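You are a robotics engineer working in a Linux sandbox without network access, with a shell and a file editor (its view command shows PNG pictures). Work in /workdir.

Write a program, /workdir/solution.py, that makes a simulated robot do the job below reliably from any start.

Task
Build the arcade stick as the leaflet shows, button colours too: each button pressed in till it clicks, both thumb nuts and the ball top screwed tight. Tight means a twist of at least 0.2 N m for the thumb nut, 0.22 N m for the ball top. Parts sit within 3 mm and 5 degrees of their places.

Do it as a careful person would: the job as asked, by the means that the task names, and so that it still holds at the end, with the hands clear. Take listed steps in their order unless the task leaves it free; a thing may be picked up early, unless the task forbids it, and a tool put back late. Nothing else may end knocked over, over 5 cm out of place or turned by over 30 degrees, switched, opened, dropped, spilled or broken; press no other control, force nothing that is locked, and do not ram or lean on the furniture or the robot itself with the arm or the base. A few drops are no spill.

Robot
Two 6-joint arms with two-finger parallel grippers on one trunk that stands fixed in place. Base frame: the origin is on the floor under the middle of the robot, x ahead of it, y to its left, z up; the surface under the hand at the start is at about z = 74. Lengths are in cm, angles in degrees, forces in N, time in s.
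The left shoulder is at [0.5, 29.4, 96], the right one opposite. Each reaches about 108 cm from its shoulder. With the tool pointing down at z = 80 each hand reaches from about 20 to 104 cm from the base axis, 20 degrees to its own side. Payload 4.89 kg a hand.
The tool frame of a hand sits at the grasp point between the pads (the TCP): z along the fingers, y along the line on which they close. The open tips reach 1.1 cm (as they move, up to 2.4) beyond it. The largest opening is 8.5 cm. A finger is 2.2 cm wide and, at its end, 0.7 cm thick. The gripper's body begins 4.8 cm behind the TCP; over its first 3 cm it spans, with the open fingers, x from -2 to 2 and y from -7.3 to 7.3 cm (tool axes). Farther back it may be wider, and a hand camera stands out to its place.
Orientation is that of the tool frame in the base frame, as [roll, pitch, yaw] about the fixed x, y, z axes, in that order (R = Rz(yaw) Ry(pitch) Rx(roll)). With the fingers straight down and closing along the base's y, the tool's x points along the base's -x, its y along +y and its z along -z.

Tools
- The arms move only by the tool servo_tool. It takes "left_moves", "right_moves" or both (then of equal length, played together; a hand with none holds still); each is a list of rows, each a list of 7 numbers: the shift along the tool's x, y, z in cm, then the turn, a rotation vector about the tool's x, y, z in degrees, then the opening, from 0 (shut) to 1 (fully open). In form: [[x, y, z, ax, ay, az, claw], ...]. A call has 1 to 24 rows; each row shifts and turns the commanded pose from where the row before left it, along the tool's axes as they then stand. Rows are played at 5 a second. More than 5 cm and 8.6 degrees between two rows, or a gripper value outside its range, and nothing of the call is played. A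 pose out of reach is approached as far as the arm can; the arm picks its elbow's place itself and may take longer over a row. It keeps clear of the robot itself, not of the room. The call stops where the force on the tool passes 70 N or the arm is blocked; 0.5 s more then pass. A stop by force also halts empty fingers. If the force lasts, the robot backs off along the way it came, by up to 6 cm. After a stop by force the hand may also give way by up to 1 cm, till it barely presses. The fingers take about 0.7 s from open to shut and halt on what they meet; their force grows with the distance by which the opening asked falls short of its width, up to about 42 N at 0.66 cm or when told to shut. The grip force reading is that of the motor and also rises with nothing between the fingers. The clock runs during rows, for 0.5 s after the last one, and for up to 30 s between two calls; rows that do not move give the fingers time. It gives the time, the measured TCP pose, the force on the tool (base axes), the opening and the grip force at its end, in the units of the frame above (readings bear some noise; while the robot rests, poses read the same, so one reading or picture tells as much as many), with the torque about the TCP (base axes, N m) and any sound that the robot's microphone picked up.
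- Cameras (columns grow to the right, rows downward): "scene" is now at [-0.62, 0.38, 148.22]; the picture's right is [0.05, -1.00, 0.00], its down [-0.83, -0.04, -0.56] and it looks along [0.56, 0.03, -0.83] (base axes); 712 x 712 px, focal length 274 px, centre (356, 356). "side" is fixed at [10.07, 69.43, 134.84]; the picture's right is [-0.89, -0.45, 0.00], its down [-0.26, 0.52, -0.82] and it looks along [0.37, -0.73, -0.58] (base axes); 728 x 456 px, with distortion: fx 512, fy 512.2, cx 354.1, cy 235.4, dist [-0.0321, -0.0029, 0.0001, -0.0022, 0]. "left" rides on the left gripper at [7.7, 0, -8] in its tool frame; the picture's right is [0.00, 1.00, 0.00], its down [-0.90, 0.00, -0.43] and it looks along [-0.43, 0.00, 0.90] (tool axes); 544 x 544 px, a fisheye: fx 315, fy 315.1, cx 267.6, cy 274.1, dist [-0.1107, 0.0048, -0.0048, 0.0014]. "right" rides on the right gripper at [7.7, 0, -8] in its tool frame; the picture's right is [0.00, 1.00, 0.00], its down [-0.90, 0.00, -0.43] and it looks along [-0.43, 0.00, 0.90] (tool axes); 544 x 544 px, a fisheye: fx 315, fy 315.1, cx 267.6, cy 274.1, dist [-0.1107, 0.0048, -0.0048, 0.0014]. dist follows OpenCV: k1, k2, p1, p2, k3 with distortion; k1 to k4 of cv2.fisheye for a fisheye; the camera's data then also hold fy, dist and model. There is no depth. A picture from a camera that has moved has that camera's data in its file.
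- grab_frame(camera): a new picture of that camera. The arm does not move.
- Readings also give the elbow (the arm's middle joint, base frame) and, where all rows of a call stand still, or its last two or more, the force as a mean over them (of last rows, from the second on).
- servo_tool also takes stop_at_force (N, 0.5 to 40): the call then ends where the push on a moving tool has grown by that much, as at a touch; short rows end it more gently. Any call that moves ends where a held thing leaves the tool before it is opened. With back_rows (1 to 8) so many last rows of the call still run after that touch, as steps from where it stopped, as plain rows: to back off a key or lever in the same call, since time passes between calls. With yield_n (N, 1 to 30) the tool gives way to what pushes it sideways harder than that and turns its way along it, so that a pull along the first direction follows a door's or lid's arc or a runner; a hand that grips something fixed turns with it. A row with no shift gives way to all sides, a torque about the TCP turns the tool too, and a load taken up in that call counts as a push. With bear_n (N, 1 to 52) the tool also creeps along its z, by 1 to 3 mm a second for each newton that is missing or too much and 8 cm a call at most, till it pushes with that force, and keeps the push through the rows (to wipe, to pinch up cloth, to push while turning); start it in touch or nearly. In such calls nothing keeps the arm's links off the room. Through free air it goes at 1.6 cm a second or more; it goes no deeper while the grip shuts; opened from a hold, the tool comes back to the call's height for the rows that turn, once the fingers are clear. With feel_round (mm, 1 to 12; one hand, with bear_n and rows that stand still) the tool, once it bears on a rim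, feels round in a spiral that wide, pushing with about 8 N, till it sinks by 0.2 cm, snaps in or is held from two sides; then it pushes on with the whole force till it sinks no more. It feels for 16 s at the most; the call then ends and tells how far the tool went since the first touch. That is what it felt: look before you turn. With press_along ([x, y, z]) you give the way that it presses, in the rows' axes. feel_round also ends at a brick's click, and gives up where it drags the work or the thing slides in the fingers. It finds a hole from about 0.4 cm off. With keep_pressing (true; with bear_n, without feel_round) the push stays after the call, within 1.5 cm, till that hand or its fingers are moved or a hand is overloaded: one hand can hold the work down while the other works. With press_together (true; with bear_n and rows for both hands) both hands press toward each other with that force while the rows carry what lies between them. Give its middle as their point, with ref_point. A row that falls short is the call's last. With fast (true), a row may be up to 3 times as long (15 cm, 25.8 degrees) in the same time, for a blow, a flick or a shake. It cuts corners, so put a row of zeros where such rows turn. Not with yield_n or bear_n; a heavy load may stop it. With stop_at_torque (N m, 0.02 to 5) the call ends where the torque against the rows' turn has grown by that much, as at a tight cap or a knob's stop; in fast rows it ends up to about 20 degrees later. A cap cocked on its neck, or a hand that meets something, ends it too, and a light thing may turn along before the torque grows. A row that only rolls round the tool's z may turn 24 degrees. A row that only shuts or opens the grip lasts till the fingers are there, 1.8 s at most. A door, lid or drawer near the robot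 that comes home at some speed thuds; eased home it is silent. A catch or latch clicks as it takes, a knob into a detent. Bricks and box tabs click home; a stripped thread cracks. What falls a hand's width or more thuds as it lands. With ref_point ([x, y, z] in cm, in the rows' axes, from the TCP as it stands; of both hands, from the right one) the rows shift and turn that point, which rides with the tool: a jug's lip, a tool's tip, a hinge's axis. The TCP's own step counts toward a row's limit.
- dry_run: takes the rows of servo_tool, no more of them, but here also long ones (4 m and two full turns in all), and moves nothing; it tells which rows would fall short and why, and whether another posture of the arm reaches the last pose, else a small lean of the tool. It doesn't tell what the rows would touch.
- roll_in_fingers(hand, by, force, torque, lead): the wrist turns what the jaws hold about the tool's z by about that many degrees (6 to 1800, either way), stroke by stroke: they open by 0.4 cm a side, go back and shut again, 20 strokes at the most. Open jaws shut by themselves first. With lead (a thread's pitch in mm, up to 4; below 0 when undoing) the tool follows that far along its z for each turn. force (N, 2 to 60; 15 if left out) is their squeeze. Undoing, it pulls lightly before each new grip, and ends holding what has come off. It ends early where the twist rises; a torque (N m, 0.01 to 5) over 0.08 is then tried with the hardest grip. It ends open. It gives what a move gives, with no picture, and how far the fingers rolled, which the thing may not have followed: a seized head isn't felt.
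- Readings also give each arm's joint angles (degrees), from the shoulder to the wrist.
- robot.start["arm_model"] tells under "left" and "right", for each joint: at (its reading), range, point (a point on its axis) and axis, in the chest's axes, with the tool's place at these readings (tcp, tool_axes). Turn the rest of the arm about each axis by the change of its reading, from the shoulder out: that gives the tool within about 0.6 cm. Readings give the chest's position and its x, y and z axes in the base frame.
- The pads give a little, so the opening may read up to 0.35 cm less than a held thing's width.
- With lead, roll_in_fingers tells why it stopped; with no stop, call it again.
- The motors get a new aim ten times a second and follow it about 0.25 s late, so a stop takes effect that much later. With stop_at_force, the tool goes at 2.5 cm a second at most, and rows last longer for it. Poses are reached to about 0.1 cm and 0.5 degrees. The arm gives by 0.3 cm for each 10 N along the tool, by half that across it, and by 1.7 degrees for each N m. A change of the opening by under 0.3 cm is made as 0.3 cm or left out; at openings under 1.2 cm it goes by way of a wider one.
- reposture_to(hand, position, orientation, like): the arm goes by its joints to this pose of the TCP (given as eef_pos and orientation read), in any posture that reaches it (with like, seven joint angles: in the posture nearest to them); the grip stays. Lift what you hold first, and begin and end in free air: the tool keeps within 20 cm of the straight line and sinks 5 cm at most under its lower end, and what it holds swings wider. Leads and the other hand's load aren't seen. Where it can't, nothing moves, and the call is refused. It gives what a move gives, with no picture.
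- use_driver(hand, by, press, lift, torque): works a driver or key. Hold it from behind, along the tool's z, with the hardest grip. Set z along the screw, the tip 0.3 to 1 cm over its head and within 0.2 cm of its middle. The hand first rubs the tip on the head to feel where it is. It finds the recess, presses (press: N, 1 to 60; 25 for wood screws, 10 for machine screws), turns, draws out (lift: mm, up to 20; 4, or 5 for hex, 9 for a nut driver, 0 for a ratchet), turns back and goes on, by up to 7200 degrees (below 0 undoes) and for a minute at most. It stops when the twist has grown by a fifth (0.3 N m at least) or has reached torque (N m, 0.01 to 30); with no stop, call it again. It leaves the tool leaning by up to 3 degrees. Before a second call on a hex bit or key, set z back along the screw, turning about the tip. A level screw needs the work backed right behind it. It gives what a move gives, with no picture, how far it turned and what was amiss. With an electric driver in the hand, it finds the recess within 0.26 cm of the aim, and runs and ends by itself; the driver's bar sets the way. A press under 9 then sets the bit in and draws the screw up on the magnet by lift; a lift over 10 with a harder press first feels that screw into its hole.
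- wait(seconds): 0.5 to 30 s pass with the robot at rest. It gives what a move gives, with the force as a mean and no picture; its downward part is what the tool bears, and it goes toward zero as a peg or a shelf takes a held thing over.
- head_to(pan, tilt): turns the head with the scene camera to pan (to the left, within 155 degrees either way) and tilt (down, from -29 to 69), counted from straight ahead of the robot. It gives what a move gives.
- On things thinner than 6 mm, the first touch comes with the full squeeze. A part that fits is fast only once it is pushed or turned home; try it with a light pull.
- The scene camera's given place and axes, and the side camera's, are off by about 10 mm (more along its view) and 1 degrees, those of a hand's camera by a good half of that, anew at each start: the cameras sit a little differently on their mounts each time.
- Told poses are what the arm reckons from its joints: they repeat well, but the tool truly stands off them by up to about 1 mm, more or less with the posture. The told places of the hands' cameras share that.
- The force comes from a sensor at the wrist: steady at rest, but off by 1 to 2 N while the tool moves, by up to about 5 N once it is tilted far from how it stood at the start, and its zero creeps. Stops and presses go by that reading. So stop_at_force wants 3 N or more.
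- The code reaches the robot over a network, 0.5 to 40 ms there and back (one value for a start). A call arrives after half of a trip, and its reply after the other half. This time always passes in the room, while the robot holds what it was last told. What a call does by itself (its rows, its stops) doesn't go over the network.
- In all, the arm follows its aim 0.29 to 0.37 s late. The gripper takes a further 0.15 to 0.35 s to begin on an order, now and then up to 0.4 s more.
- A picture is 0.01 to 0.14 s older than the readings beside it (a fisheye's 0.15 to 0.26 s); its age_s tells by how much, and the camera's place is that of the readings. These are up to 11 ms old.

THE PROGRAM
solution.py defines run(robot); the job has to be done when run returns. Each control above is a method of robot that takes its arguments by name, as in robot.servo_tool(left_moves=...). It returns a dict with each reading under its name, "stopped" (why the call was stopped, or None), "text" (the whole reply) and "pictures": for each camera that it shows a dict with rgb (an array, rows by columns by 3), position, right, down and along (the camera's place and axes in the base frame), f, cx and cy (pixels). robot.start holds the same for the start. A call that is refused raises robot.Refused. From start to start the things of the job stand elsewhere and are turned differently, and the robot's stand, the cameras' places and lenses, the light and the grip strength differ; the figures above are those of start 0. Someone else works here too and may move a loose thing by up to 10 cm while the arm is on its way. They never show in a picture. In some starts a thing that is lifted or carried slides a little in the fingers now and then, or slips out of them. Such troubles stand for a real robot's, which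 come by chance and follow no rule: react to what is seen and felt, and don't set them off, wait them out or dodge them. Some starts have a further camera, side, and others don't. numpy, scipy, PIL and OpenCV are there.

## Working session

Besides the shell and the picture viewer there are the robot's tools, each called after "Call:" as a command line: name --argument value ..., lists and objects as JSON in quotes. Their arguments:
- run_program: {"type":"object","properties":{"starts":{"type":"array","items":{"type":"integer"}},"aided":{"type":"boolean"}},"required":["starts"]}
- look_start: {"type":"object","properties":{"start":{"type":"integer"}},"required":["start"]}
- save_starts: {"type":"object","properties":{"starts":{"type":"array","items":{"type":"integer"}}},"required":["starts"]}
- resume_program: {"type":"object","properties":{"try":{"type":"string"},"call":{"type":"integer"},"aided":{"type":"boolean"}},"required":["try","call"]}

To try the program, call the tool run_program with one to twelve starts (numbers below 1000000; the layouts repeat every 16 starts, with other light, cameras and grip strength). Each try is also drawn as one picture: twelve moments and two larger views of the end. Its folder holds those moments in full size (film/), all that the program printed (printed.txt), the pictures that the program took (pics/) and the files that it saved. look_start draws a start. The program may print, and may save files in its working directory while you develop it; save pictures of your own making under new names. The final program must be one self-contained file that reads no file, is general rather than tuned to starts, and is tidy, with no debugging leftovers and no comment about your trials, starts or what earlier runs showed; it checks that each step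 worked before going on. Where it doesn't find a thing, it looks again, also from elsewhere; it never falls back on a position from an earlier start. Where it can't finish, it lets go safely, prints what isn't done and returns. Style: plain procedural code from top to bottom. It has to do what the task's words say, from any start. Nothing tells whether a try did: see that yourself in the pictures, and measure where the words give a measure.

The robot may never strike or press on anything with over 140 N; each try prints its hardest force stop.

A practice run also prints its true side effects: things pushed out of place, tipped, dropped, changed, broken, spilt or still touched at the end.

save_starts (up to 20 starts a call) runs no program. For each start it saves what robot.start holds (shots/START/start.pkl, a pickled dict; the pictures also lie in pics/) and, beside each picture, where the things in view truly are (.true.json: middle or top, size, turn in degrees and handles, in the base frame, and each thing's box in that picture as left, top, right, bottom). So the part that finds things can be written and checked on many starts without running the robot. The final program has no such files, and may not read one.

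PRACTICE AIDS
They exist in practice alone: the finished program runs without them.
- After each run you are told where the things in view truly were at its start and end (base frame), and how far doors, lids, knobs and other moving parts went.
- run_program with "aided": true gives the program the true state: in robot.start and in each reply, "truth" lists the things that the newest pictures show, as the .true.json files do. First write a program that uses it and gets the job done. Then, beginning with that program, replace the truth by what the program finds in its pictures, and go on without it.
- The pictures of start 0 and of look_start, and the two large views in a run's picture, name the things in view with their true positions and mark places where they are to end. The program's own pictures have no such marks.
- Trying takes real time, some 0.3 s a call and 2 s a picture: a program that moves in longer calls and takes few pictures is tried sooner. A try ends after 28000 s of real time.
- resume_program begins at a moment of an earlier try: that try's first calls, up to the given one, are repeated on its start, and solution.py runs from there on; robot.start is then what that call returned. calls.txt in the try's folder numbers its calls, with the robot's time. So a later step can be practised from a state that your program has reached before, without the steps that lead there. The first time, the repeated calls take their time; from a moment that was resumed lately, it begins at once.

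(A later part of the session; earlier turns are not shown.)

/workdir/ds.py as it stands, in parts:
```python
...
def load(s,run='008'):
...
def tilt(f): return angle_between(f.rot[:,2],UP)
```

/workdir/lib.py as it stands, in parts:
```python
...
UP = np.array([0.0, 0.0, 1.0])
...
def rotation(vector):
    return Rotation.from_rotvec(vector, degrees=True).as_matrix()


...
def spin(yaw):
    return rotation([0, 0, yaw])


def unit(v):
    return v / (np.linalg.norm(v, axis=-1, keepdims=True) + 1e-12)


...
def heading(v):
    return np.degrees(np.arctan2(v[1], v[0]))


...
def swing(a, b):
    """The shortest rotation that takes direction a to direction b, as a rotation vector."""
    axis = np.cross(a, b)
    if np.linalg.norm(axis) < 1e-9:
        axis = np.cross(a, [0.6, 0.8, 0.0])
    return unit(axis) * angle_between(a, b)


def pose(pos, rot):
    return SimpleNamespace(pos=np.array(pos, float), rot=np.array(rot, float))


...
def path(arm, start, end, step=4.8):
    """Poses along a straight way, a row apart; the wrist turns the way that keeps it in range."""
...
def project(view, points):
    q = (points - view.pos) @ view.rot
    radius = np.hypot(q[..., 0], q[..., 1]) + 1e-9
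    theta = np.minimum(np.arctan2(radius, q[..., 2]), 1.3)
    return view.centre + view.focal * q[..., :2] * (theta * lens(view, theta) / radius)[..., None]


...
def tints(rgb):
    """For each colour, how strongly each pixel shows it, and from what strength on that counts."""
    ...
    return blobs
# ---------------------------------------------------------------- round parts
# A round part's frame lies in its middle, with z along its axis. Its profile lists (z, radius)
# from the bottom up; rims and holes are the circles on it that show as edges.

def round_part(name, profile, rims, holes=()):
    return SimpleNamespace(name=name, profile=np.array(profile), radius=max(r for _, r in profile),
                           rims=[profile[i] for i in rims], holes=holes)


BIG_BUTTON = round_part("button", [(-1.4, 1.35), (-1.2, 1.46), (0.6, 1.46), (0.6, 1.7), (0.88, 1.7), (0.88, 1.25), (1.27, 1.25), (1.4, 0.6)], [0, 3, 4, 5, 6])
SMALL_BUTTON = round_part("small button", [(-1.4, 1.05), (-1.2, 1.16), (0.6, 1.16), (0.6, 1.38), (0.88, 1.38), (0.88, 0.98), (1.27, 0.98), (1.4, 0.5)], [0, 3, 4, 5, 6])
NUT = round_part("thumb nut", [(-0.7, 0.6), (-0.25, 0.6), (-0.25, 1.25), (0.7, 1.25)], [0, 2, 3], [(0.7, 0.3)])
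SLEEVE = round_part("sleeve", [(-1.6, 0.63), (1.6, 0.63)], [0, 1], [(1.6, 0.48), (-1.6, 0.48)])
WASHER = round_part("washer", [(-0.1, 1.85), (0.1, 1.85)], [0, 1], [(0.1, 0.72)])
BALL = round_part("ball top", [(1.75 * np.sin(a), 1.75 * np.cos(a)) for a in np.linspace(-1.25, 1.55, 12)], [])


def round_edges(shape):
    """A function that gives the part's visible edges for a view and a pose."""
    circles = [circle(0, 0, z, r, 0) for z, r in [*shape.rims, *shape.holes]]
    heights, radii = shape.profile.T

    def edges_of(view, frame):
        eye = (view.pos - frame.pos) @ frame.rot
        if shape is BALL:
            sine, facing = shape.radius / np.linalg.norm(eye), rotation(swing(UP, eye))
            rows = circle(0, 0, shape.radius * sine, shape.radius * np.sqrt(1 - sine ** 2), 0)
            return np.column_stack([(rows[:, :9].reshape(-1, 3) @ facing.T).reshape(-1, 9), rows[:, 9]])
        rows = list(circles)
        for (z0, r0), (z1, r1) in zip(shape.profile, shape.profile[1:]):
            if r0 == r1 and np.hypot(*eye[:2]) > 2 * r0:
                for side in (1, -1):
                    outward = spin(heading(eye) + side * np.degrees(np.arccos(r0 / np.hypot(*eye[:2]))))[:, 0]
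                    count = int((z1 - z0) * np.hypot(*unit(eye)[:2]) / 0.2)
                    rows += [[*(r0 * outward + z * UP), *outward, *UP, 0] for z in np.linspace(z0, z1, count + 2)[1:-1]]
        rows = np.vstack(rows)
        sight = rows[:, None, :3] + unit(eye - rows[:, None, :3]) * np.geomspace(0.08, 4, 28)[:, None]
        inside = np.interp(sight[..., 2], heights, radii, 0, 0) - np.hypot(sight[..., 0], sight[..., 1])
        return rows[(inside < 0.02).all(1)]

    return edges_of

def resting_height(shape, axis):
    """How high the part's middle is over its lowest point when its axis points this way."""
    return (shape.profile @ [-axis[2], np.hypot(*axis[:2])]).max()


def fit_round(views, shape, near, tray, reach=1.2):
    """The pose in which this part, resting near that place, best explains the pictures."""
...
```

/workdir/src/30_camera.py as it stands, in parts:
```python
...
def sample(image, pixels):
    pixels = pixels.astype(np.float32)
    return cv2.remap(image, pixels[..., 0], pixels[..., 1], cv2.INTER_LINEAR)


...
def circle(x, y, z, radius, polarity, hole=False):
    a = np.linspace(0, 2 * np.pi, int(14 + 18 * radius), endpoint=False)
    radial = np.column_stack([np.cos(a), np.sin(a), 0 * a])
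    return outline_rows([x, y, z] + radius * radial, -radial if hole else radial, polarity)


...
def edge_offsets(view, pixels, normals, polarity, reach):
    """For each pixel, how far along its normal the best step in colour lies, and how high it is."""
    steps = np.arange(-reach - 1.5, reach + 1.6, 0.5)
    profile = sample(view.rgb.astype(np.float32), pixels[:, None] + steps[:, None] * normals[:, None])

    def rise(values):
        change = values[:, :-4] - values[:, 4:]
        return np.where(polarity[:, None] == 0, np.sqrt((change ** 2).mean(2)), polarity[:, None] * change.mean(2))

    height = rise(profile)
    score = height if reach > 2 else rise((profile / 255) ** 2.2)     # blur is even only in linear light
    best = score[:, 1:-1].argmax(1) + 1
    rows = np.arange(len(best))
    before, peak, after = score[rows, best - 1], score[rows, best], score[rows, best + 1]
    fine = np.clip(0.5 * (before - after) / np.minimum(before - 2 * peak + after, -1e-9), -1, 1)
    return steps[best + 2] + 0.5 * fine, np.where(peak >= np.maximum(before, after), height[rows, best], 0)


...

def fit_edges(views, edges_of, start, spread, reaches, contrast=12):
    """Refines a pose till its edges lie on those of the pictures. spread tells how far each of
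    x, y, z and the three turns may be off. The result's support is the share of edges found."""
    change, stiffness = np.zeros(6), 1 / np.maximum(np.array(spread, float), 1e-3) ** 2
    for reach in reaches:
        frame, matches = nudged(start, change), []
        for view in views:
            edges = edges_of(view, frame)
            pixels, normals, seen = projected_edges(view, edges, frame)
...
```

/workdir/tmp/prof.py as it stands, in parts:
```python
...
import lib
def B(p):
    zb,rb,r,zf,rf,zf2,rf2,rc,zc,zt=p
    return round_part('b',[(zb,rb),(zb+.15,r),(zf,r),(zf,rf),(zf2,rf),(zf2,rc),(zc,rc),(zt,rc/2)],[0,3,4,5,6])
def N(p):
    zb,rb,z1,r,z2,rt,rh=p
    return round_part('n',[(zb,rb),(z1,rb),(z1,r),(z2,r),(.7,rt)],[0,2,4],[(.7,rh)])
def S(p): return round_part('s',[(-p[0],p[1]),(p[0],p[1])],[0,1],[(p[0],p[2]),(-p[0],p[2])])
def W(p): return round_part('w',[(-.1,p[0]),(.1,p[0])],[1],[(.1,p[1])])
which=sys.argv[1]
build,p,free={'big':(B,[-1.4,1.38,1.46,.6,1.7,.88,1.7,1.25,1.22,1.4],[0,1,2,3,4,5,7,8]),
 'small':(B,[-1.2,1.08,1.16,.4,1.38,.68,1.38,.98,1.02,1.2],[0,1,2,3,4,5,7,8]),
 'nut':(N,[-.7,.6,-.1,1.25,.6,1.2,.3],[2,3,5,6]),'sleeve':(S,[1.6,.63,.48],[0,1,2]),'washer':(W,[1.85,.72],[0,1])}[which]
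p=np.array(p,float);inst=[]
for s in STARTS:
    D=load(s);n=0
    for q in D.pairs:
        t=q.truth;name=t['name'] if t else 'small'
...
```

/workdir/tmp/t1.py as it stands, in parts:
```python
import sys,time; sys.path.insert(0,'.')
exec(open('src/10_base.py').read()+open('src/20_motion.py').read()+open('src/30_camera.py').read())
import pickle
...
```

View /workdir/tmp/a.png

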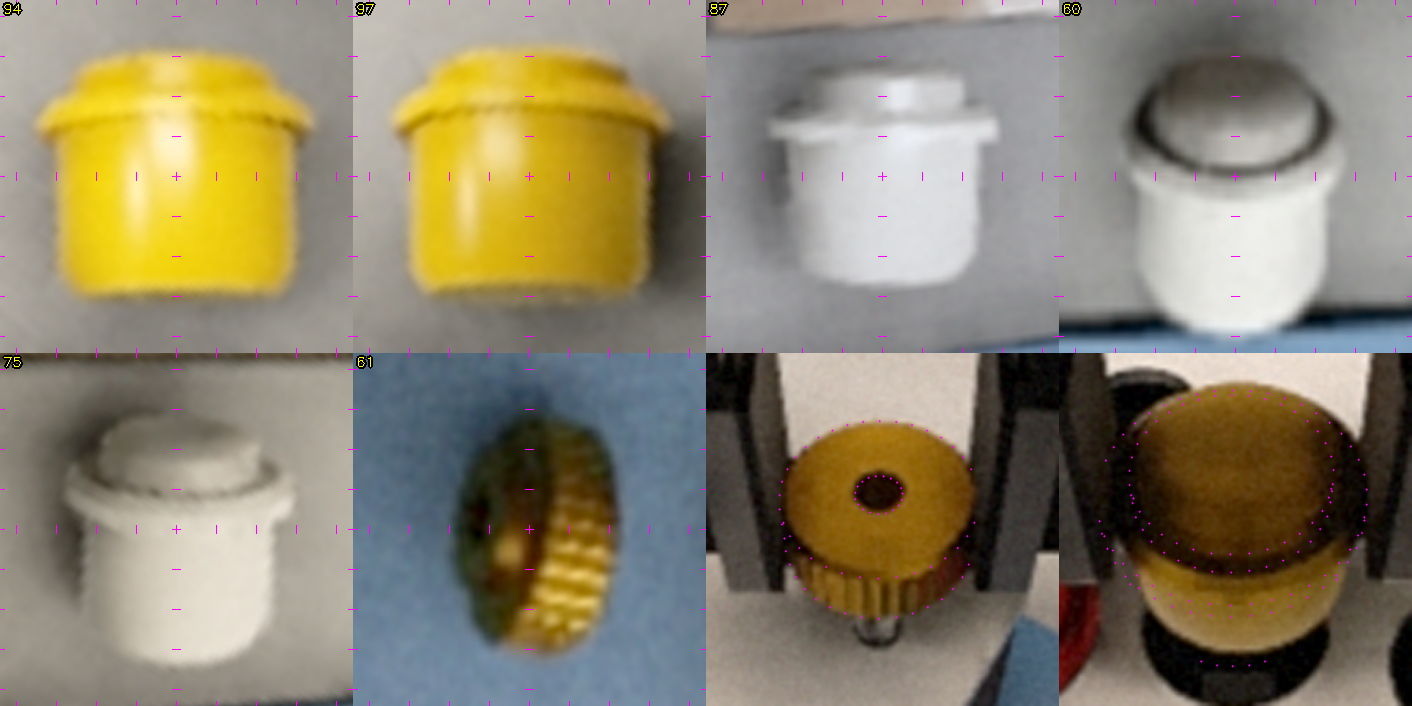

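```bash
cd /workdir && python3 - <<'E'
r=open('src/45_round.py').read()
new='''# ---------------------------------------------------------------- round parts
# A round part's frame lies in its middle, with z along its axis. Its profile lists (z, radius)
# from the bottom up; its rings are circles that show on it within its silhouette.

def round_part(name, profile, rings=()):
    profile = np.array([(profile[0][0], 0), *profile, (profile[-1][0], 0)])
    return SimpleNamespace(name=name, profile=profile, rings=rings, radius=profile[:, 1].max(), half=-profile[0, 0])


BIG_BUTTON = round_part("button", [(-1.4, 1.28), (-1.18, 1.46), (0.6, 1.46), (0.6, 1.7), (0.72, 1.68), (0.9, 1.45),
                                   (0.9, 1.25), (1.24, 1.24), (1.4, 0.8)], [(1.24, 1.24)])
SMALL_BUTTON = round_part("small button", [(-1.3, 0.98), (-1.08, 1.16), (0.5, 1.16), (0.5, 1.4), (0.72, 1.38),
                                           (0.72, 0.98), (1.14, 0.97), (1.3, 0.6)], [(1.14, 0.97)])
NUT = round_part("thumb nut", [(-0.7, 0.6), (-0.22, 0.6), (-0.22, 1.3), (0.6, 1.3), (0.7, 1.2)], [(0.7, 1.2), (0.7, 0.33), (-0.7, 0.33)])
SLEEVE = round_part("sleeve", [(-1.6, 0.65), (1.6, 0.65)], [(1.6, 0.5), (-1.6, 0.5)])
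WASHER = round_part("washer", [(-0.1, 1.9), (0.1, 1.9)], [(0.1, 0.71)])
BALL = round_part("ball top", [(1.75 * np.sin(a), 1.75 * np.cos(a)) for a in np.linspace(-1.3, 1.5, 15)])


def round_edges(shape):
    """A function that gives the part's visible edges for a view and a pose."""
    heights, radii = shape.profile.T
    corners = [circle(0, 0, z, r, 0) for z, r in shape.profile[1:-1]]
    rings = [circle(0, 0, z, r, 0) for z, r in shape.rings]
    slopes = np.diff(shape.profile, axis=0)

    def edges_of(view, frame):
        eye, rows = (view.pos - frame.pos) @ frame.rot, list(rings)
        for i, edges in enumerate(corners):
            sight = eye - edges[:, :3]
            below, above = (dz * (sight * edges[:, 3:6]).sum(1) > dr * sight[:, 2] for dz, dr in slopes[i:i + 2])
            if tuple(shape.profile[i + 1]) not in shape.rings:
                rows.append(edges[below != above])
        for (z, r), (dz, dr) in zip(shape.profile, slopes):
            if dr == 0 and np.hypot(*eye[:2]) > 2 * r:
                for side in (1, -1):
                    outward = spin(heading(eye) + side * np.degrees(np.arccos(r / np.hypot(*eye[:2]))))[:, 0]
                    count = int(dz * np.hypot(*unit(eye)[:2]) / 0.2)
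                    rows += [[*(r * outward + h * UP), *outward, *UP, 0] for h in np.linspace(z, z + dz, count + 2)[1:-1]]
        rows = np.vstack(rows)
        sight = rows[:, None, :3] + unit(eye - rows[:, None, :3]) * np.geomspace(0.08, 4, 28)[:, None]
        inside = np.interp(sight[..., 2], heights, radii, 0, 0) - np.hypot(sight[..., 0], sight[..., 1])
        return rows[(inside < 0.02).all(1)]

    return edges_of


'''
r=new+r[r.index("def resting_height"):]
open('src/45_round.py','w').write(r)
s=open('src/30_camera.py').read()
s=s.replace("""    profile = sample(view.rgb.astype(np.float32), pixels[:, None] + steps[:, None] * normals[:, None])
""","""    line, image = pixels[:, None] + steps[:, None] * normals[:, None], view.rgb.astype(np.float32)
    profile = np.mean([sample(image, line + normals[:, None, ::-1] * [aside, -aside]) for aside in (-1, 0, 1)], 0)
""").replace("contrast=12","contrast=8")
open('src/30_camera.py','w').write(s)
p=open('tmp/prof.py').read()
a=p.index("def B(p)");b=p.index("p=np.array(p,float)")
p=p[:a]+'''def B(p):
    zb,rb,r,zf,rf,zf2,rf2,rc,zc,zt,rt,zr,rr=p
    return round_part('b',[(zb,rb),(zb+.22,r),(zf,r),(zf,rf),(zf2,rf2),(.92,1.4),(.92,rc),(zc,rc-.01),(zt,rt)],[(zc,rc-.01)])
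def Sm(p):
    zb,rb,r,zf,rf,zf2,rc,zc,zt,rt=p
    return round_part('b',[(zb,rb),(zb+.22,r),(zf,r),(zf,rf),(zf2,rf-.02),(zf2,rc),(zc,rc-.01),(zt,rt)],[(zc,rc-.01)])
def N(p):
    zb,rb,z1,r,z2,rt,rh=p
    return round_part('n',[(zb,rb),(z1,rb),(z1,r),(z2,r),(.7,rt)],[(.7,rt),(.7,rh)])
def S(p): return round_part('s',[(-p[0],p[1]),(p[0],p[1])],[(p[0],p[2]),(-p[0],p[2])])
def W(p): return round_part('w',[(-.1,p[0]),(.1,p[0])],[(.1,p[1])])
which=sys.argv[1]
build,p,free={'big':(B,[-1.4,1.28,1.46,.6,1.7,.72,1.68,1.25,1.24,1.4,.8,0,0],[1,2,3,4,5,6,7,8,10]),
 'small':(Sm,[-1.3,.98,1.16,.5,1.4,.72,.98,1.14,1.3,.6],[1,2,3,4,5,6,7,8,9]),
 'nut':(N,[-.7,.6,-.22,1.3,.6,1.2,.33],[2,3,4,5,6]),'sleeve':(S,[1.6,.65,.5],[0,1,2]),'washer':(W,[1.9,.71],[0,1])}[which]
'''+p[b:]
open('tmp/prof.py','w').write(p.replace("(h>10)","(h>8)"))
E
cat src/[1-8]*.py > lib.py; export OMP_NUM_THREADS=1; (python3 tmp/prof.py big; python3 tmp/prof.py sleeve; python3 tmp/prof.py washer) > tmp/o1 2>&1 & (python3 tmp/prof.py small; python3 tmp/prof.py nut) > tmp/o2 2>&1; wait; cat tmp/o1 tmp/o2 | sed 's/np.float64//g'
```

```text
18 11
[15.03   0.697  0.54 ] [-1.4, 1.28, 1.46, 0.6, 1.7, 0.72, 1.68, 1.25, 1.24, 1.4, 0.8, 0.0, 0.0]
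[15.734  0.705  0.522] [-1.4, 1.34, 1.46, 0.66, 1.7, 0.72, 1.68, 1.25, 1.215, 1.4, 0.825, 0.0, 0.0]
[15.801  0.702  0.522] [-1.4, 1.34, 1.46, 0.685, 1.7, 0.72, 1.68, 1.25, 1.215, 1.4, 0.825, 0.0, 0.0]
[15.829  0.702  0.522] [-1.4, 1.35, 1.46, 0.685, 1.7, 0.71, 1.68, 1.25, 1.215, 1.4, 0.8, 0.0, 0.0]
[15.827  0.702  0.512] [-1.4, 1.36, 1.46, 0.695, 1.7, 0.72, 1.68, 1.25, 1.215, 1.4, 0.8, 0.0, 0.0]
z up [76.11 76.02 76.06 76.12 76.25 75.96 76.09 76.   76.09 76.15 76.13]
tilted [(17, 17, (75.82), 75.7), (80, 82, (75.61), 75.6), (19, 19, (75.84), 75.8), (18, 19, (75.9), 75.8), (17, 18, (75.82), 75.7), (77, 82, (75.48), 75.6), (17, 17, (75.68), 75.7)]
12 10
[9.094 0.724 0.592] [1.6, 0.65, 0.5]
[9.076 0.726 0.592] [1.6, 0.65, 0.5]
[9.081 0.722 0.592] [1.6, 0.65, 0.5]
[9.076 0.722 0.592] [1.6, 0.65, 0.5]
[9.071 0.724 0.6  ] [1.6, 0.65, 0.5]
z up [76.07 76.22 76.15 76.15 76.05 76.07 75.6  76.17 76.06 76.15]
tilted [(89, 90, (74.72), 74.6), (92, 90, (74.66), 74.6)]
12 12
[8.092 0.788 0.723] [1.9, 0.71]
[8.089 0.788 0.723] [1.9, 0.71]
[8.084 0.788 0.723] [1.9, 0.71]
[8.092 0.788 0.723] [1.9, 0.71]
[8.092 0.788 0.723] [1.9, 0.71]
z up [75.78 75.67 75.79 75.69 75.8  75.8  75.66 75.73 75.65 75.66 75.79 75.74]
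tilted []
36 32
[18.525  0.584  0.433] [-1.3, 0.98, 1.16, 0.5, 1.4, 0.72, 0.98, 1.14, 1.3, 0.6]
[19.858  0.601  0.385] [-1.3, 0.955, 1.135, 0.5, 1.375, 0.72, 0.955, 1.115, 1.3, 0.66]
[20.017  0.6    0.377] [-1.3, 0.955, 1.135, 0.5, 1.375, 0.695, 0.955, 1.115, 1.275, 0.685]
[20.068  0.604  0.385] [-1.3, 0.965, 1.135, 0.49, 1.375, 0.685, 0.955, 1.105, 1.265, 0.695]
[20.245  0.614  0.391] [-1.3, 0.965, 1.135, 0.48, 1.375, 0.685, 0.945, 1.08, 1.255, 0.685]
z up [75.77 75.95 75.87 75.94 75.34 75.92 75.97 75.95 76.01 75.93 75.87 75.81
 75.89 75.95 75.97 76.05 75.96 75.99 75.87 75.87 76.01 75.87 75.87 75.89
 75.91 75.98 75.92 75.85 75.95 75.78 76.01 75.81]
tilted [(83, None, (75.16), None), (90, None, (75.17), None), (82, None, (75.27), None), (86, None, (75.35), None)]
24 18
[18.701  0.765  0.663] [-0.7, 0.6, -0.22, 1.3, 0.6, 1.2, 0.33]
[19.592  0.801  0.636] [-0.7, 0.6, -0.28, 1.275, 0.54, 1.2, 0.33]
[20.222  0.8    0.643] [-0.7, 0.6, -0.34, 1.275, 0.54, 1.175, 0.33]
[20.471  0.805  0.623] [-0.7, 0.6, -0.365, 1.275, 0.515, 1.185, 0.33]
[20.454  0.805  0.623] [-0.7, 0.6, -0.365, 1.275, 0.515, 1.185, 0.33]
z up [75.21 75.12 75.25 75.23 75.13 75.25 75.2  75.35 75.25 75.21 75.21 75.26
 75.14 75.32 75.21 75.23 75.21 75.21]
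tilted [(36, 38, (75.09), 75.0), (37, 37, (75.08), 75.0), (5, 7, (74.65), 74.8), (23, 25, (74.98), 74.9), (37, 40, (74.95), 75.0), (42, 43, (75.12), 75.1)]
```

```bash
cd /workdir && python3 - <<'E'
r=open('src/45_round.py').read()
a=r.index("BIG_BUTTON =");b=r.index("SLEEVE =")
r=r[:a]+'''BIG_BUTTON = round_part("button", [(-1.4, 1.33), (-1.18, 1.46), (0.68, 1.46), (0.68, 1.7), (0.78, 1.68), (0.95, 1.4),
                                   (0.95, 1.25), (1.27, 1.24), (1.42, 0.8)], [(1.27, 1.24)])
SMALL_BUTTON = round_part("small button", [(-1.3, 0.97), (-1.08, 1.15), (0.5, 1.15), (0.5, 1.38), (0.7, 1.36),
                                           (0.7, 0.96), (1.1, 0.95), (1.28, 0.68)], [(1.1, 0.95)])
NUT = round_part("thumb nut", [(-0.7, 0.6), (-0.4, 0.6), (-0.4, 1.28), (0.48, 1.28), (0.66, 1.19)],
                 [(0.66, 1.19), (0.66, 0.33), (-0.7, 0.33)])
'''+r[b:]
r+='''

def colour_of(views, fit):
    """The colour that most of the part shows."""
    inner, outer = [], []
    for view in views:
        facing = rotation(swing(UP, view.pos - fit.pos))
        radius = 0.4 if fit.shape is SLEEVE else 0.8 * fit.shape.radius
        for found, radii in ((inner, np.linspace(0.5, 1, 4) * radius), (outer, [2.4, 2.8])):
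            points = np.vstack([circle(0, 0, 0, r, 0)[:, :3] for r in radii]) @ facing.T + fit.pos
            found.append(sample(view.rgb, project(view, points)[None])[0])
    inner, outer = np.vstack(inner), np.vstack(outer)
    shares = {colour: np.mean(strength > 0.12 + 2 * least) for colour, (strength, least) in tints(inner).items()
              if colour in ("red", "yellow", "green", "blue")}
    fit.dbg=(shares, np.median(inner.max(1)) / np.median(outer.max(1)))
    if max(shares.values()) > 0.3:
        return max(shares, key=shares.get)
    return "white" if np.median(inner.max(1)) > 0.8 * np.median(outer.max(1)) else "black"
'''
open('src/45_round.py','w').write(r)
E
cat src/[1-8]*.py > lib.py; cat > tmp/cls.py <<'E'
import sys; sys.path.insert(0,'/workdir')
from ds import *
out=[]
for s in map(int,sys.argv[2:]):
    D=load(s)
    for k,p in enumerate(D.pairs):
        t=p.truth;[ld(v) for v in p.views];n=t['name'] if t else ''
        sh=(BIG_BUTTON,BALL) if 'red' in n or 'ball' in n else (BIG_BUTTON,NUT) if 'yellow' in n or 'nut' in n else (BIG_BUTTON,) if 'button' in n else (SMALL_BUTTON,SLEEVE,WASHER)
        fs=[fit_round(p.views,x,p.at+[.3,-.3,0],74.6) for x in sh]
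        for f in fs: f.colour=colour_of(p.views,f);f.low=f.pos[2]-resting_height(f.shape,f.rot[:,2])-74.6;f.shape=f.shape.name
        out.append((s,k,t,sorted(fs,key=lambda f:-f.score)))
pickle.dump(out,open(sys.argv[1],'wb'))
E
cat > tmp/cls2.py <<'E'
import sys; sys.path.insert(0,'/workdir')
from ds import *
O=pickle.load(open('tmp/c1.pk','rb'))+pickle.load(open('tmp/c2.pk','rb'))
G={}
for s,k,t,fs in O: G.setdefault(t['name'] if t else 'other',[]).append((s,k,t,fs))
for n,L in G.items():
    if n!='other':
        e=np.array([fs[0].pos-t['centre'] for s,k,t,fs in L]);sup=[fs[0].support for *_,fs in L]
        print(n,len(L),{(fs[0].shape,fs[0].colour) for *_,fs in L},'err',np.abs(e).max(0).round(2),'sup %.2f-%.2f'%(min(sup),np.median(sup)),'margin %.0f'%min(fs[0].score-(fs[1].score if len(fs)>1 else 0) for *_,fs in L),'tilterr %.0f'%max(abs(tilt(fs[0])-t['tilt']) for s,k,t,fs in L),'low %.2f %.2f'%(min(fs[0].low for *_,fs in L),max(fs[0].low for *_,fs in L)),'share %.2f %.2f'%(min(max(fs[0].dbg[0].values()) for *_,fs in L),max(max(fs[0].dbg[0].values()) for *_,fs in L)))
    else:
        for s,k,t,fs in sorted(L,key=lambda l:(l[3][0].colour,l[3][0].shape,l[3][0].support)):
            f=fs[0]
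            if f.support<.58 or f.shape!='small button': print(' ',s,k,f.shape,f.colour,f.pos[:2].round(0),'t%.0f low %.2f sup %.2f n%d ratio %.2f'%(tilt(f),f.low,f.support,f.count,f.dbg[1]),'| %s %.2f'%(fs[1].shape,fs[1].support))
E
export OMP_NUM_THREADS=1; time (python3 tmp/cls.py tmp/c1.pk 18 19 20 21 23 24 & python3 tmp/cls.py tmp/c2.pk 26 27 28 29 30 31; wait); python3 tmp/cls2.py
```

```text
  24 17 sleeve black [33. 26.] t78 low -0.04 sup 0.22 n35 ratio 0.69 | small button 0.17
  26 18 sleeve black [34. 26.] t77 low -0.18 sup 0.23 n36 ratio 0.66 | small button 0.21
  28 17 sleeve black [42. 26.] t80 low 0.24 sup 0.28 n43 ratio 0.55 | small button 0.22
  20 18 sleeve black [43. 21.] t82 low 0.41 sup 0.28 n44 ratio 0.66 | small button 0.13
  27 13 sleeve black [43. 26.] t82 low 0.52 sup 0.28 n44 ratio 0.71 | small button 0.16
  29 18 sleeve black [33. 26.] t76 low 0.18 sup 0.29 n45 ratio 0.67 | small button 0.18
  23 16 sleeve black [32. 26.] t75 low 0.18 sup 0.29 n46 ratio 0.38 | small button 0.19
  29 7 sleeve black [ 68. -33.] t85 low -0.89 sup 0.37 n58 ratio 0.54 | small button 0.34
  27 17 sleeve black [ 78. -33.] t73 low -0.74 sup 0.44 n47 ratio 0.65 | small button 0.40
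  18 16 sleeve black [43. 26.] t80 low 0.45 sup 0.48 n75 ratio 0.76 | small button 0.15
  19 18 small button black [32. 21.] t142 low 0.07 sup 0.10 n10 ratio 0.48 | sleeve 0.16
  30 8 small button black [37. 27.] t140 low -0.36 sup 0.14 n15 ratio 0.47 | sleeve 0.26
  31 17 small button black [43. 26.] t135 low 0.02 sup 0.16 n18 ratio 0.47 | sleeve 0.16
  26 17 small button black [20.  3.] t141 low -0.71 sup 0.31 n39 ratio 0.74 | sleeve 0.31
  23 1 small button black [47. -8.] t9 low -0.18 sup 0.53 n88 ratio 0.13 | sleeve 0.36
  20 13 small button black [ 57. -13.] t8 low -0.14 sup 0.54 n89 ratio 0.15 | sleeve 0.41
  18 1 small button black [56. -6.] t9 low -0.23 sup 0.54 n89 ratio 0.15 | sleeve 0.38
  26 0 small button black [47. -8.] t12 low -0.37 sup 0.55 n89 ratio 0.18 | sleeve 0.42
  31 4 small button black [57. -9.] t8 low -0.14 sup 0.55 n91 ratio 0.12 | sleeve 0.34
  29 1 small button black [47. -8.] t7 low -0.09 sup 0.56 n93 ratio 0.14 | sleeve 0.41
  28 9 small button black [57. -8.] t8 low -0.20 sup 0.56 n93 ratio 0.17 | sleeve 0.43
  30 9 small button black [ 48. -10.] t13 low -0.49 sup 0.57 n91 ratio 0.18 | sleeve 0.46
  18 19 sleeve blue [ 78. -33.] t69 low -0.67 sup 0.34 n49 ratio 1.12 | small button 0.35
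  28 14 sleeve blue [ 78. -33.] t82 low -0.56 sup 0.35 n47 ratio 1.25 | small button 0.36
  31 11 sleeve blue [ 78. -33.] t89 low -0.54 sup 0.38 n59 ratio 1.04 | small button 0.39
  24 18 sleeve blue [ 68. -32.] t68 low -0.61 sup 0.39 n56 ratio 1.11 | small button 0.36
  20 16 sleeve blue [ 78. -38.] t73 low -0.61 sup 0.42 n65 ratio 1.06 | small button 0.27
  24 16 sleeve white [18.  0.] t79 low 0.10 sup 0.23 n31 ratio 1.00 | small button 0.14
  18 0 sleeve white [60. -6.] t74 low 0.06 sup 0.25 n33 ratio 1.20 | small button 0.13
  26 9 sleeve white [ 19. -10.] t75 low -0.57 sup 0.28 n44 ratio 0.90 | small button 0.17
  29 15 sleeve white [ 20. -13.] t90 low -1.04 sup 0.33 n44 ratio 1.21 | small button 0.21
  21 16 sleeve white [ 87. -31.] t76 low -0.85 sup 0.40 n61 ratio 0.91 | small button 0.36
  18 10 sleeve white [ 33. -15.] t92 low -0.61 sup 0.40 n63 ratio 1.00 | small button 0.34
  19 6 sleeve white [ 18. -11.] t92 low -0.55 sup 0.42 n56 ratio 1.23 | small button 0.18
  20 0 small button white [46.  3.] t147 low -0.34 sup 0.17 n20 ratio 1.90 | sleeve 0.22
  19 5 small button white [18. -2.] t176 low -0.27 sup 0.22 n22 ratio 1.95 | sleeve 0.31
  31 15 small button white [ 31. -14.] t88 low -0.66 sup 0.56 n100 ratio 1.30 | sleeve 0.34
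green arcade button 24 {('button', 'green')} err [0.24 0.12 0.15] sup 0.44-0.70 margin -23 tilterr 11 low -0.70 0.12 share 0.76 0.99
red arcade button 24 {('ball top', 'red'), ('button', 'red')} err [0.17 0.08 0.35] sup 0.55-0.65 margin 6 tilterr 3 low -0.13 0.16 share 0.78 0.97
yellow arcade button 24 {('button', 'yellow')} err [0.15 0.09 0.13] sup 0.59-0.72 margin 65 tilterr 3 low -0.66 0.12 share 0.90 1.00
blue arcade button 24 {('button', 'blue')} err [0.14 0.1  0.18] sup 0.56-0.64 margin 24 tilterr 6 low -0.85 0.09 share 0.77 1.00
dust washer 12 {('washer', 'black')} err [0.13 0.09 0.1 ] sup 0.75-0.82 margin 109 tilterr 4 low 0.81 1.04 share 0.00 0.00
ball top 12 {('ball top', 'red')} err [0.09 0.06 0.14] sup 0.94-1.00 margin 74 tilterr 150 low -0.14 0.30 share 0.96 0.98
shaft sleeve 12 {('sleeve', 'black')} err [0.11 0.07 0.2 ] sup 0.59-0.71 margin 76 tilterr 4 low -0.65 -0.00 share 0.00 0.18
thumb nut 24 {('thumb nut', 'yellow'), ('thumb nut', 'white')} err [0.15 0.12 0.13] sup 0.66-0.81 margin 109 tilterr 14 low -0.69 0.01 share 0.23 1.00
real	1m53.254s
user	3m34.335s
sys	0m5.942s
```

```bash
cd /workdir && ls && cat mk.sh && wc -l src/* && cat src/10_base.py src/20_motion.py
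```

```text
__pycache__
camlib.py
devlib.py
ds.py
exp1.py
exp2.py
lib.py
lib0.py
mk.sh
pics
runs
shots
sol_body.py
solution.py
src
start0
tmp
#!/bin/sh
# usage: mk.sh [extra.py]  -> lib.py (no hooks) and solution.py (with hooks)
cat src/[1-8]*.py > lib.py
if [ -n "$1" ]; then cat lib.py $1 src/dev_hooks.py > solution.py; else cat src/[1-9]*.py src/dev_hooks.py > solution.py; fi
python3 -m py_compile solution.py
   98 src/10_base.py
  107 src/20_motion.py
  261 src/30_camera.py
   45 src/40_blobs.py
   93 src/45_round.py
   60 src/dev_hooks.py
  664 total
"""Builds the arcade stick of the leaflet. Lengths are in cm, angles in degrees, forces in N."""
from types import SimpleNamespace

import cv2
import numpy as np
from scipy.optimize import least_squares
from scipy.spatial.transform import Rotation

# ---------------------------------------------------------------- the robot

UP = np.array([0.0, 0.0, 1.0])
DOWN = np.diag([-1.0, 1.0, -1.0])             # tool frame with the fingers straight down
CAMERA_PLACE = np.array([7.7, 0.0, -8.0])     # hand camera, in the tool frame
CAMERA_LOOK = np.array([-0.432, 0.0, 0.902])
FULL_GAP = 8.5
TABLE_HEIGHT = 74.0

# ---------------------------------------------------------------- the kit
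# Panel and case share one frame: x to the right, y to the back, z = 0 on the upper face or rim.

TRAY_THICKNESS = 0.6
PANEL_THICKNESS = 0.4
PANEL_ON_RAILS = 2.2                          # its upper face over the tray, as delivered
CASE_HEIGHT = 4.7
CASE_HALF = (12.5, 8.0)
LEVER_PLACE = (-7.5, -0.5)
BOARD_PLACE = (4.0, 0.0)
STUDS = [(-10.8, -6.3), (10.8, 6.3)]
BUTTONS = [("white", (-3.0, 5.7)), ("black", (0.5, 5.7)), ("white", (4.0, 5.7)),
           ("blue", (-1.8, 0.0)), ("red", (2.0, 1.4)), ("yellow", (5.8, 1.4)), ("green", (9.6, 0.6)),
           ("blue", (-1.8, -3.9)), ("red", (2.0, -2.5)), ("yellow", (5.8, -2.5)), ("green", (9.6, -3.3))]
HOLE_RADIUS = {"white": 1.2, "black": 1.2, "blue": 1.5, "red": 1.5, "yellow": 1.5, "green": 1.5}


# ---------------------------------------------------------------- geometry

def rotation(vector):
    return Rotation.from_rotvec(vector, degrees=True).as_matrix()


def rotation_vector(matrix):
    return Rotation.from_matrix(matrix).as_rotvec(degrees=True)


def spin(yaw):
    return rotation([0, 0, yaw])


def unit(v):
    return v / (np.linalg.norm(v, axis=-1, keepdims=True) + 1e-12)


def wrap(angle, period=360):
    return (angle + period / 2) % period - period / 2


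def heading(v):
    return np.degrees(np.arctan2(v[1], v[0]))


def angle_between(a, b):
    return np.degrees(np.arccos(np.clip(unit(a) @ unit(b), -1, 1)))


def swing(a, b):
    """The shortest rotation that takes direction a to direction b, as a rotation vector."""
    axis = np.cross(a, b)
    if np.linalg.norm(axis) < 1e-9:
        axis = np.cross(a, [0.6, 0.8, 0.0])
    return unit(axis) * angle_between(a, b)


def pose(pos, rot):
    return SimpleNamespace(pos=np.array(pos, float), rot=np.array(rot, float))


def point_of(frame, x, y, z=0.0):
    return frame.pos + frame.rot @ [x, y, z]


def compose(a, b):
    return pose(a.pos + a.rot @ b.pos, a.rot @ b.rot)


def inverse(a):
    return pose(-a.rot.T @ a.pos, a.rot.T)


def tool_rotation(yaw, pitch=0.0):
    """Fingers down at this yaw; a positive pitch swings the hand's camera side upward."""
    return spin(yaw) @ rotation([0, pitch, 0]) @ DOWN


def tip_reach(gap):
    """How far the finger tips stand beyond the TCP."""
    return float(np.interp(gap, [1.7, 3.45, 5.13, 6.84, 8.5], [2.42, 2.33, 2.08, 1.7, 1.1]))


# ---------------------------------------------------------------- moving an arm

def new_arm(robot, side):
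    joint = robot.start["arm_model"][side]["point"][0]
    arm = SimpleNamespace(robot=robot, side=side, base=np.array(joint[:2]), reply=robot.start,
                          claw=1.0, mount=np.zeros(6), tray=TABLE_HEIGHT + TRAY_THICKNESS)
    arm.aim = tool_pose(arm)
    return arm


def reading(arm, name):
    return arm.reply[f"{arm.side}_{name}"]


def tool_pose(arm):
    rot = Rotation.from_euler("xyz", reading(arm, "orientation"), degrees=True).as_matrix()
    return pose(reading(arm, "eef_pos"), rot)


def natural_yaw(arm, pos):
    """The yaw at which the last joint is in the middle of its range."""
    away = pos[:2] - arm.base
    offset = np.degrees(np.arcsin(min(1.0, 13.3 / np.linalg.norm(away))))
    return heading(away) + (offset if arm.side == "left" else -offset)


def yaw_and_lean(arm, tool):
    lean = swing(-UP, tool.rot[:, 2])
    yaw = heading(-(rotation(-lean) @ tool.rot)[:, 0])
    middle = natural_yaw(arm, tool.pos)
    return middle + wrap(yaw - middle), lean


def path(arm, start, end, step=4.8):
    """Poses along a straight way, a row apart; the wrist turns the way that keeps it in range."""
    (yaw0, lean0), (yaw1, lean1) = yaw_and_lean(arm, start), yaw_and_lean(arm, end)
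    turn = np.hypot(yaw1 - yaw0, np.linalg.norm(lean1 - lean0))
    count = max(1, int(np.ceil(max(np.linalg.norm(end.pos - start.pos) / step, turn / 8.2))))
    return [pose(start.pos + s * (end.pos - start.pos),
                 rotation(lean0 + s * (lean1 - lean0)) @ tool_rotation(yaw0 + s * (yaw1 - yaw0)))
            for s in np.arange(1, count + 1) / count]


def rows_for(start, poses, claw):
    rows = []
    for target in poses:
        step = compose(inverse(start), target)
        rows.append([*step.pos.tolist(), *rotation_vector(step.rot).tolist(), float(claw)])
        start = target
    return rows


def play(arm, poses, **options):
    """Leads the tool through the poses. Returns False if it was stopped on the way."""
    for first in range(0, len(poses), 24):
        part = poses[first:first + 24]
        rows = rows_for(arm.aim, part, arm.claw)
        arm.reply = arm.robot.servo_tool(**{f"{arm.side}_moves": rows}, **options)
        if arm.reply["stopped"]:
            now = tool_pose(arm)
            nearest = min([arm.aim] + part, key=lambda p: np.linalg.norm(rotation_vector(p.rot.T @ now.rot)))
            arm.aim = pose(now.pos, nearest.rot)
            return False
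        arm.aim = part[-1]
    return True


def move(arm, *targets, gap=None):
    """Moves through free air and comes to rest; the last bit is slow, which makes it exact."""
    if gap is not None:
        arm.claw = gap / FULL_GAP
    poses = []
    for target in targets:
        poses += path(arm, poses[-1] if poses else arm.aim, target)
    end = poses.pop()
    back = (poses[-1] if poses else arm.aim).pos - end.pos
    if np.linalg.norm(back) > 0.6:
        poses.append(pose(end.pos + 0.3 * unit(back), end.rot))
    arrived = play(arm, poses + [end, end])
    now = tool_pose(arm)
    drift = rotation_vector(now.rot @ arm.aim.rot.T)
    arm.aim = pose(now.pos, rotation(drift * (0.4 if np.linalg.norm(drift) < 1 else 1)) @ arm.aim.rot)
    return arrived and np.linalg.norm(now.pos - end.pos) < 0.5 and np.linalg.norm(drift) < 2


def at_height(tool, z):
    return pose([tool.pos[0], tool.pos[1], z], tool.rot)


def feel_towards(arm, target, force=4, step=0.25):
    """A slow move that ends at a touch. Returns True if it got there untouched."""
    return play(arm, path(arm, arm.aim, target, step), stop_at_force=force)


def press(arm, force, rows=3, **options):
    """Pushes along the fingers with this force and returns the height of the TCP."""
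    play(arm, [arm.aim] * rows, bear_n=force, **options)
    arm.aim = pose(tool_pose(arm).pos, arm.aim.rot)
    return arm.aim.pos[2]


def set_gap(arm, gap):
    arm.claw = gap / FULL_GAP
    play(arm, [arm.aim])
    return reading(arm, "finger_gap")
```

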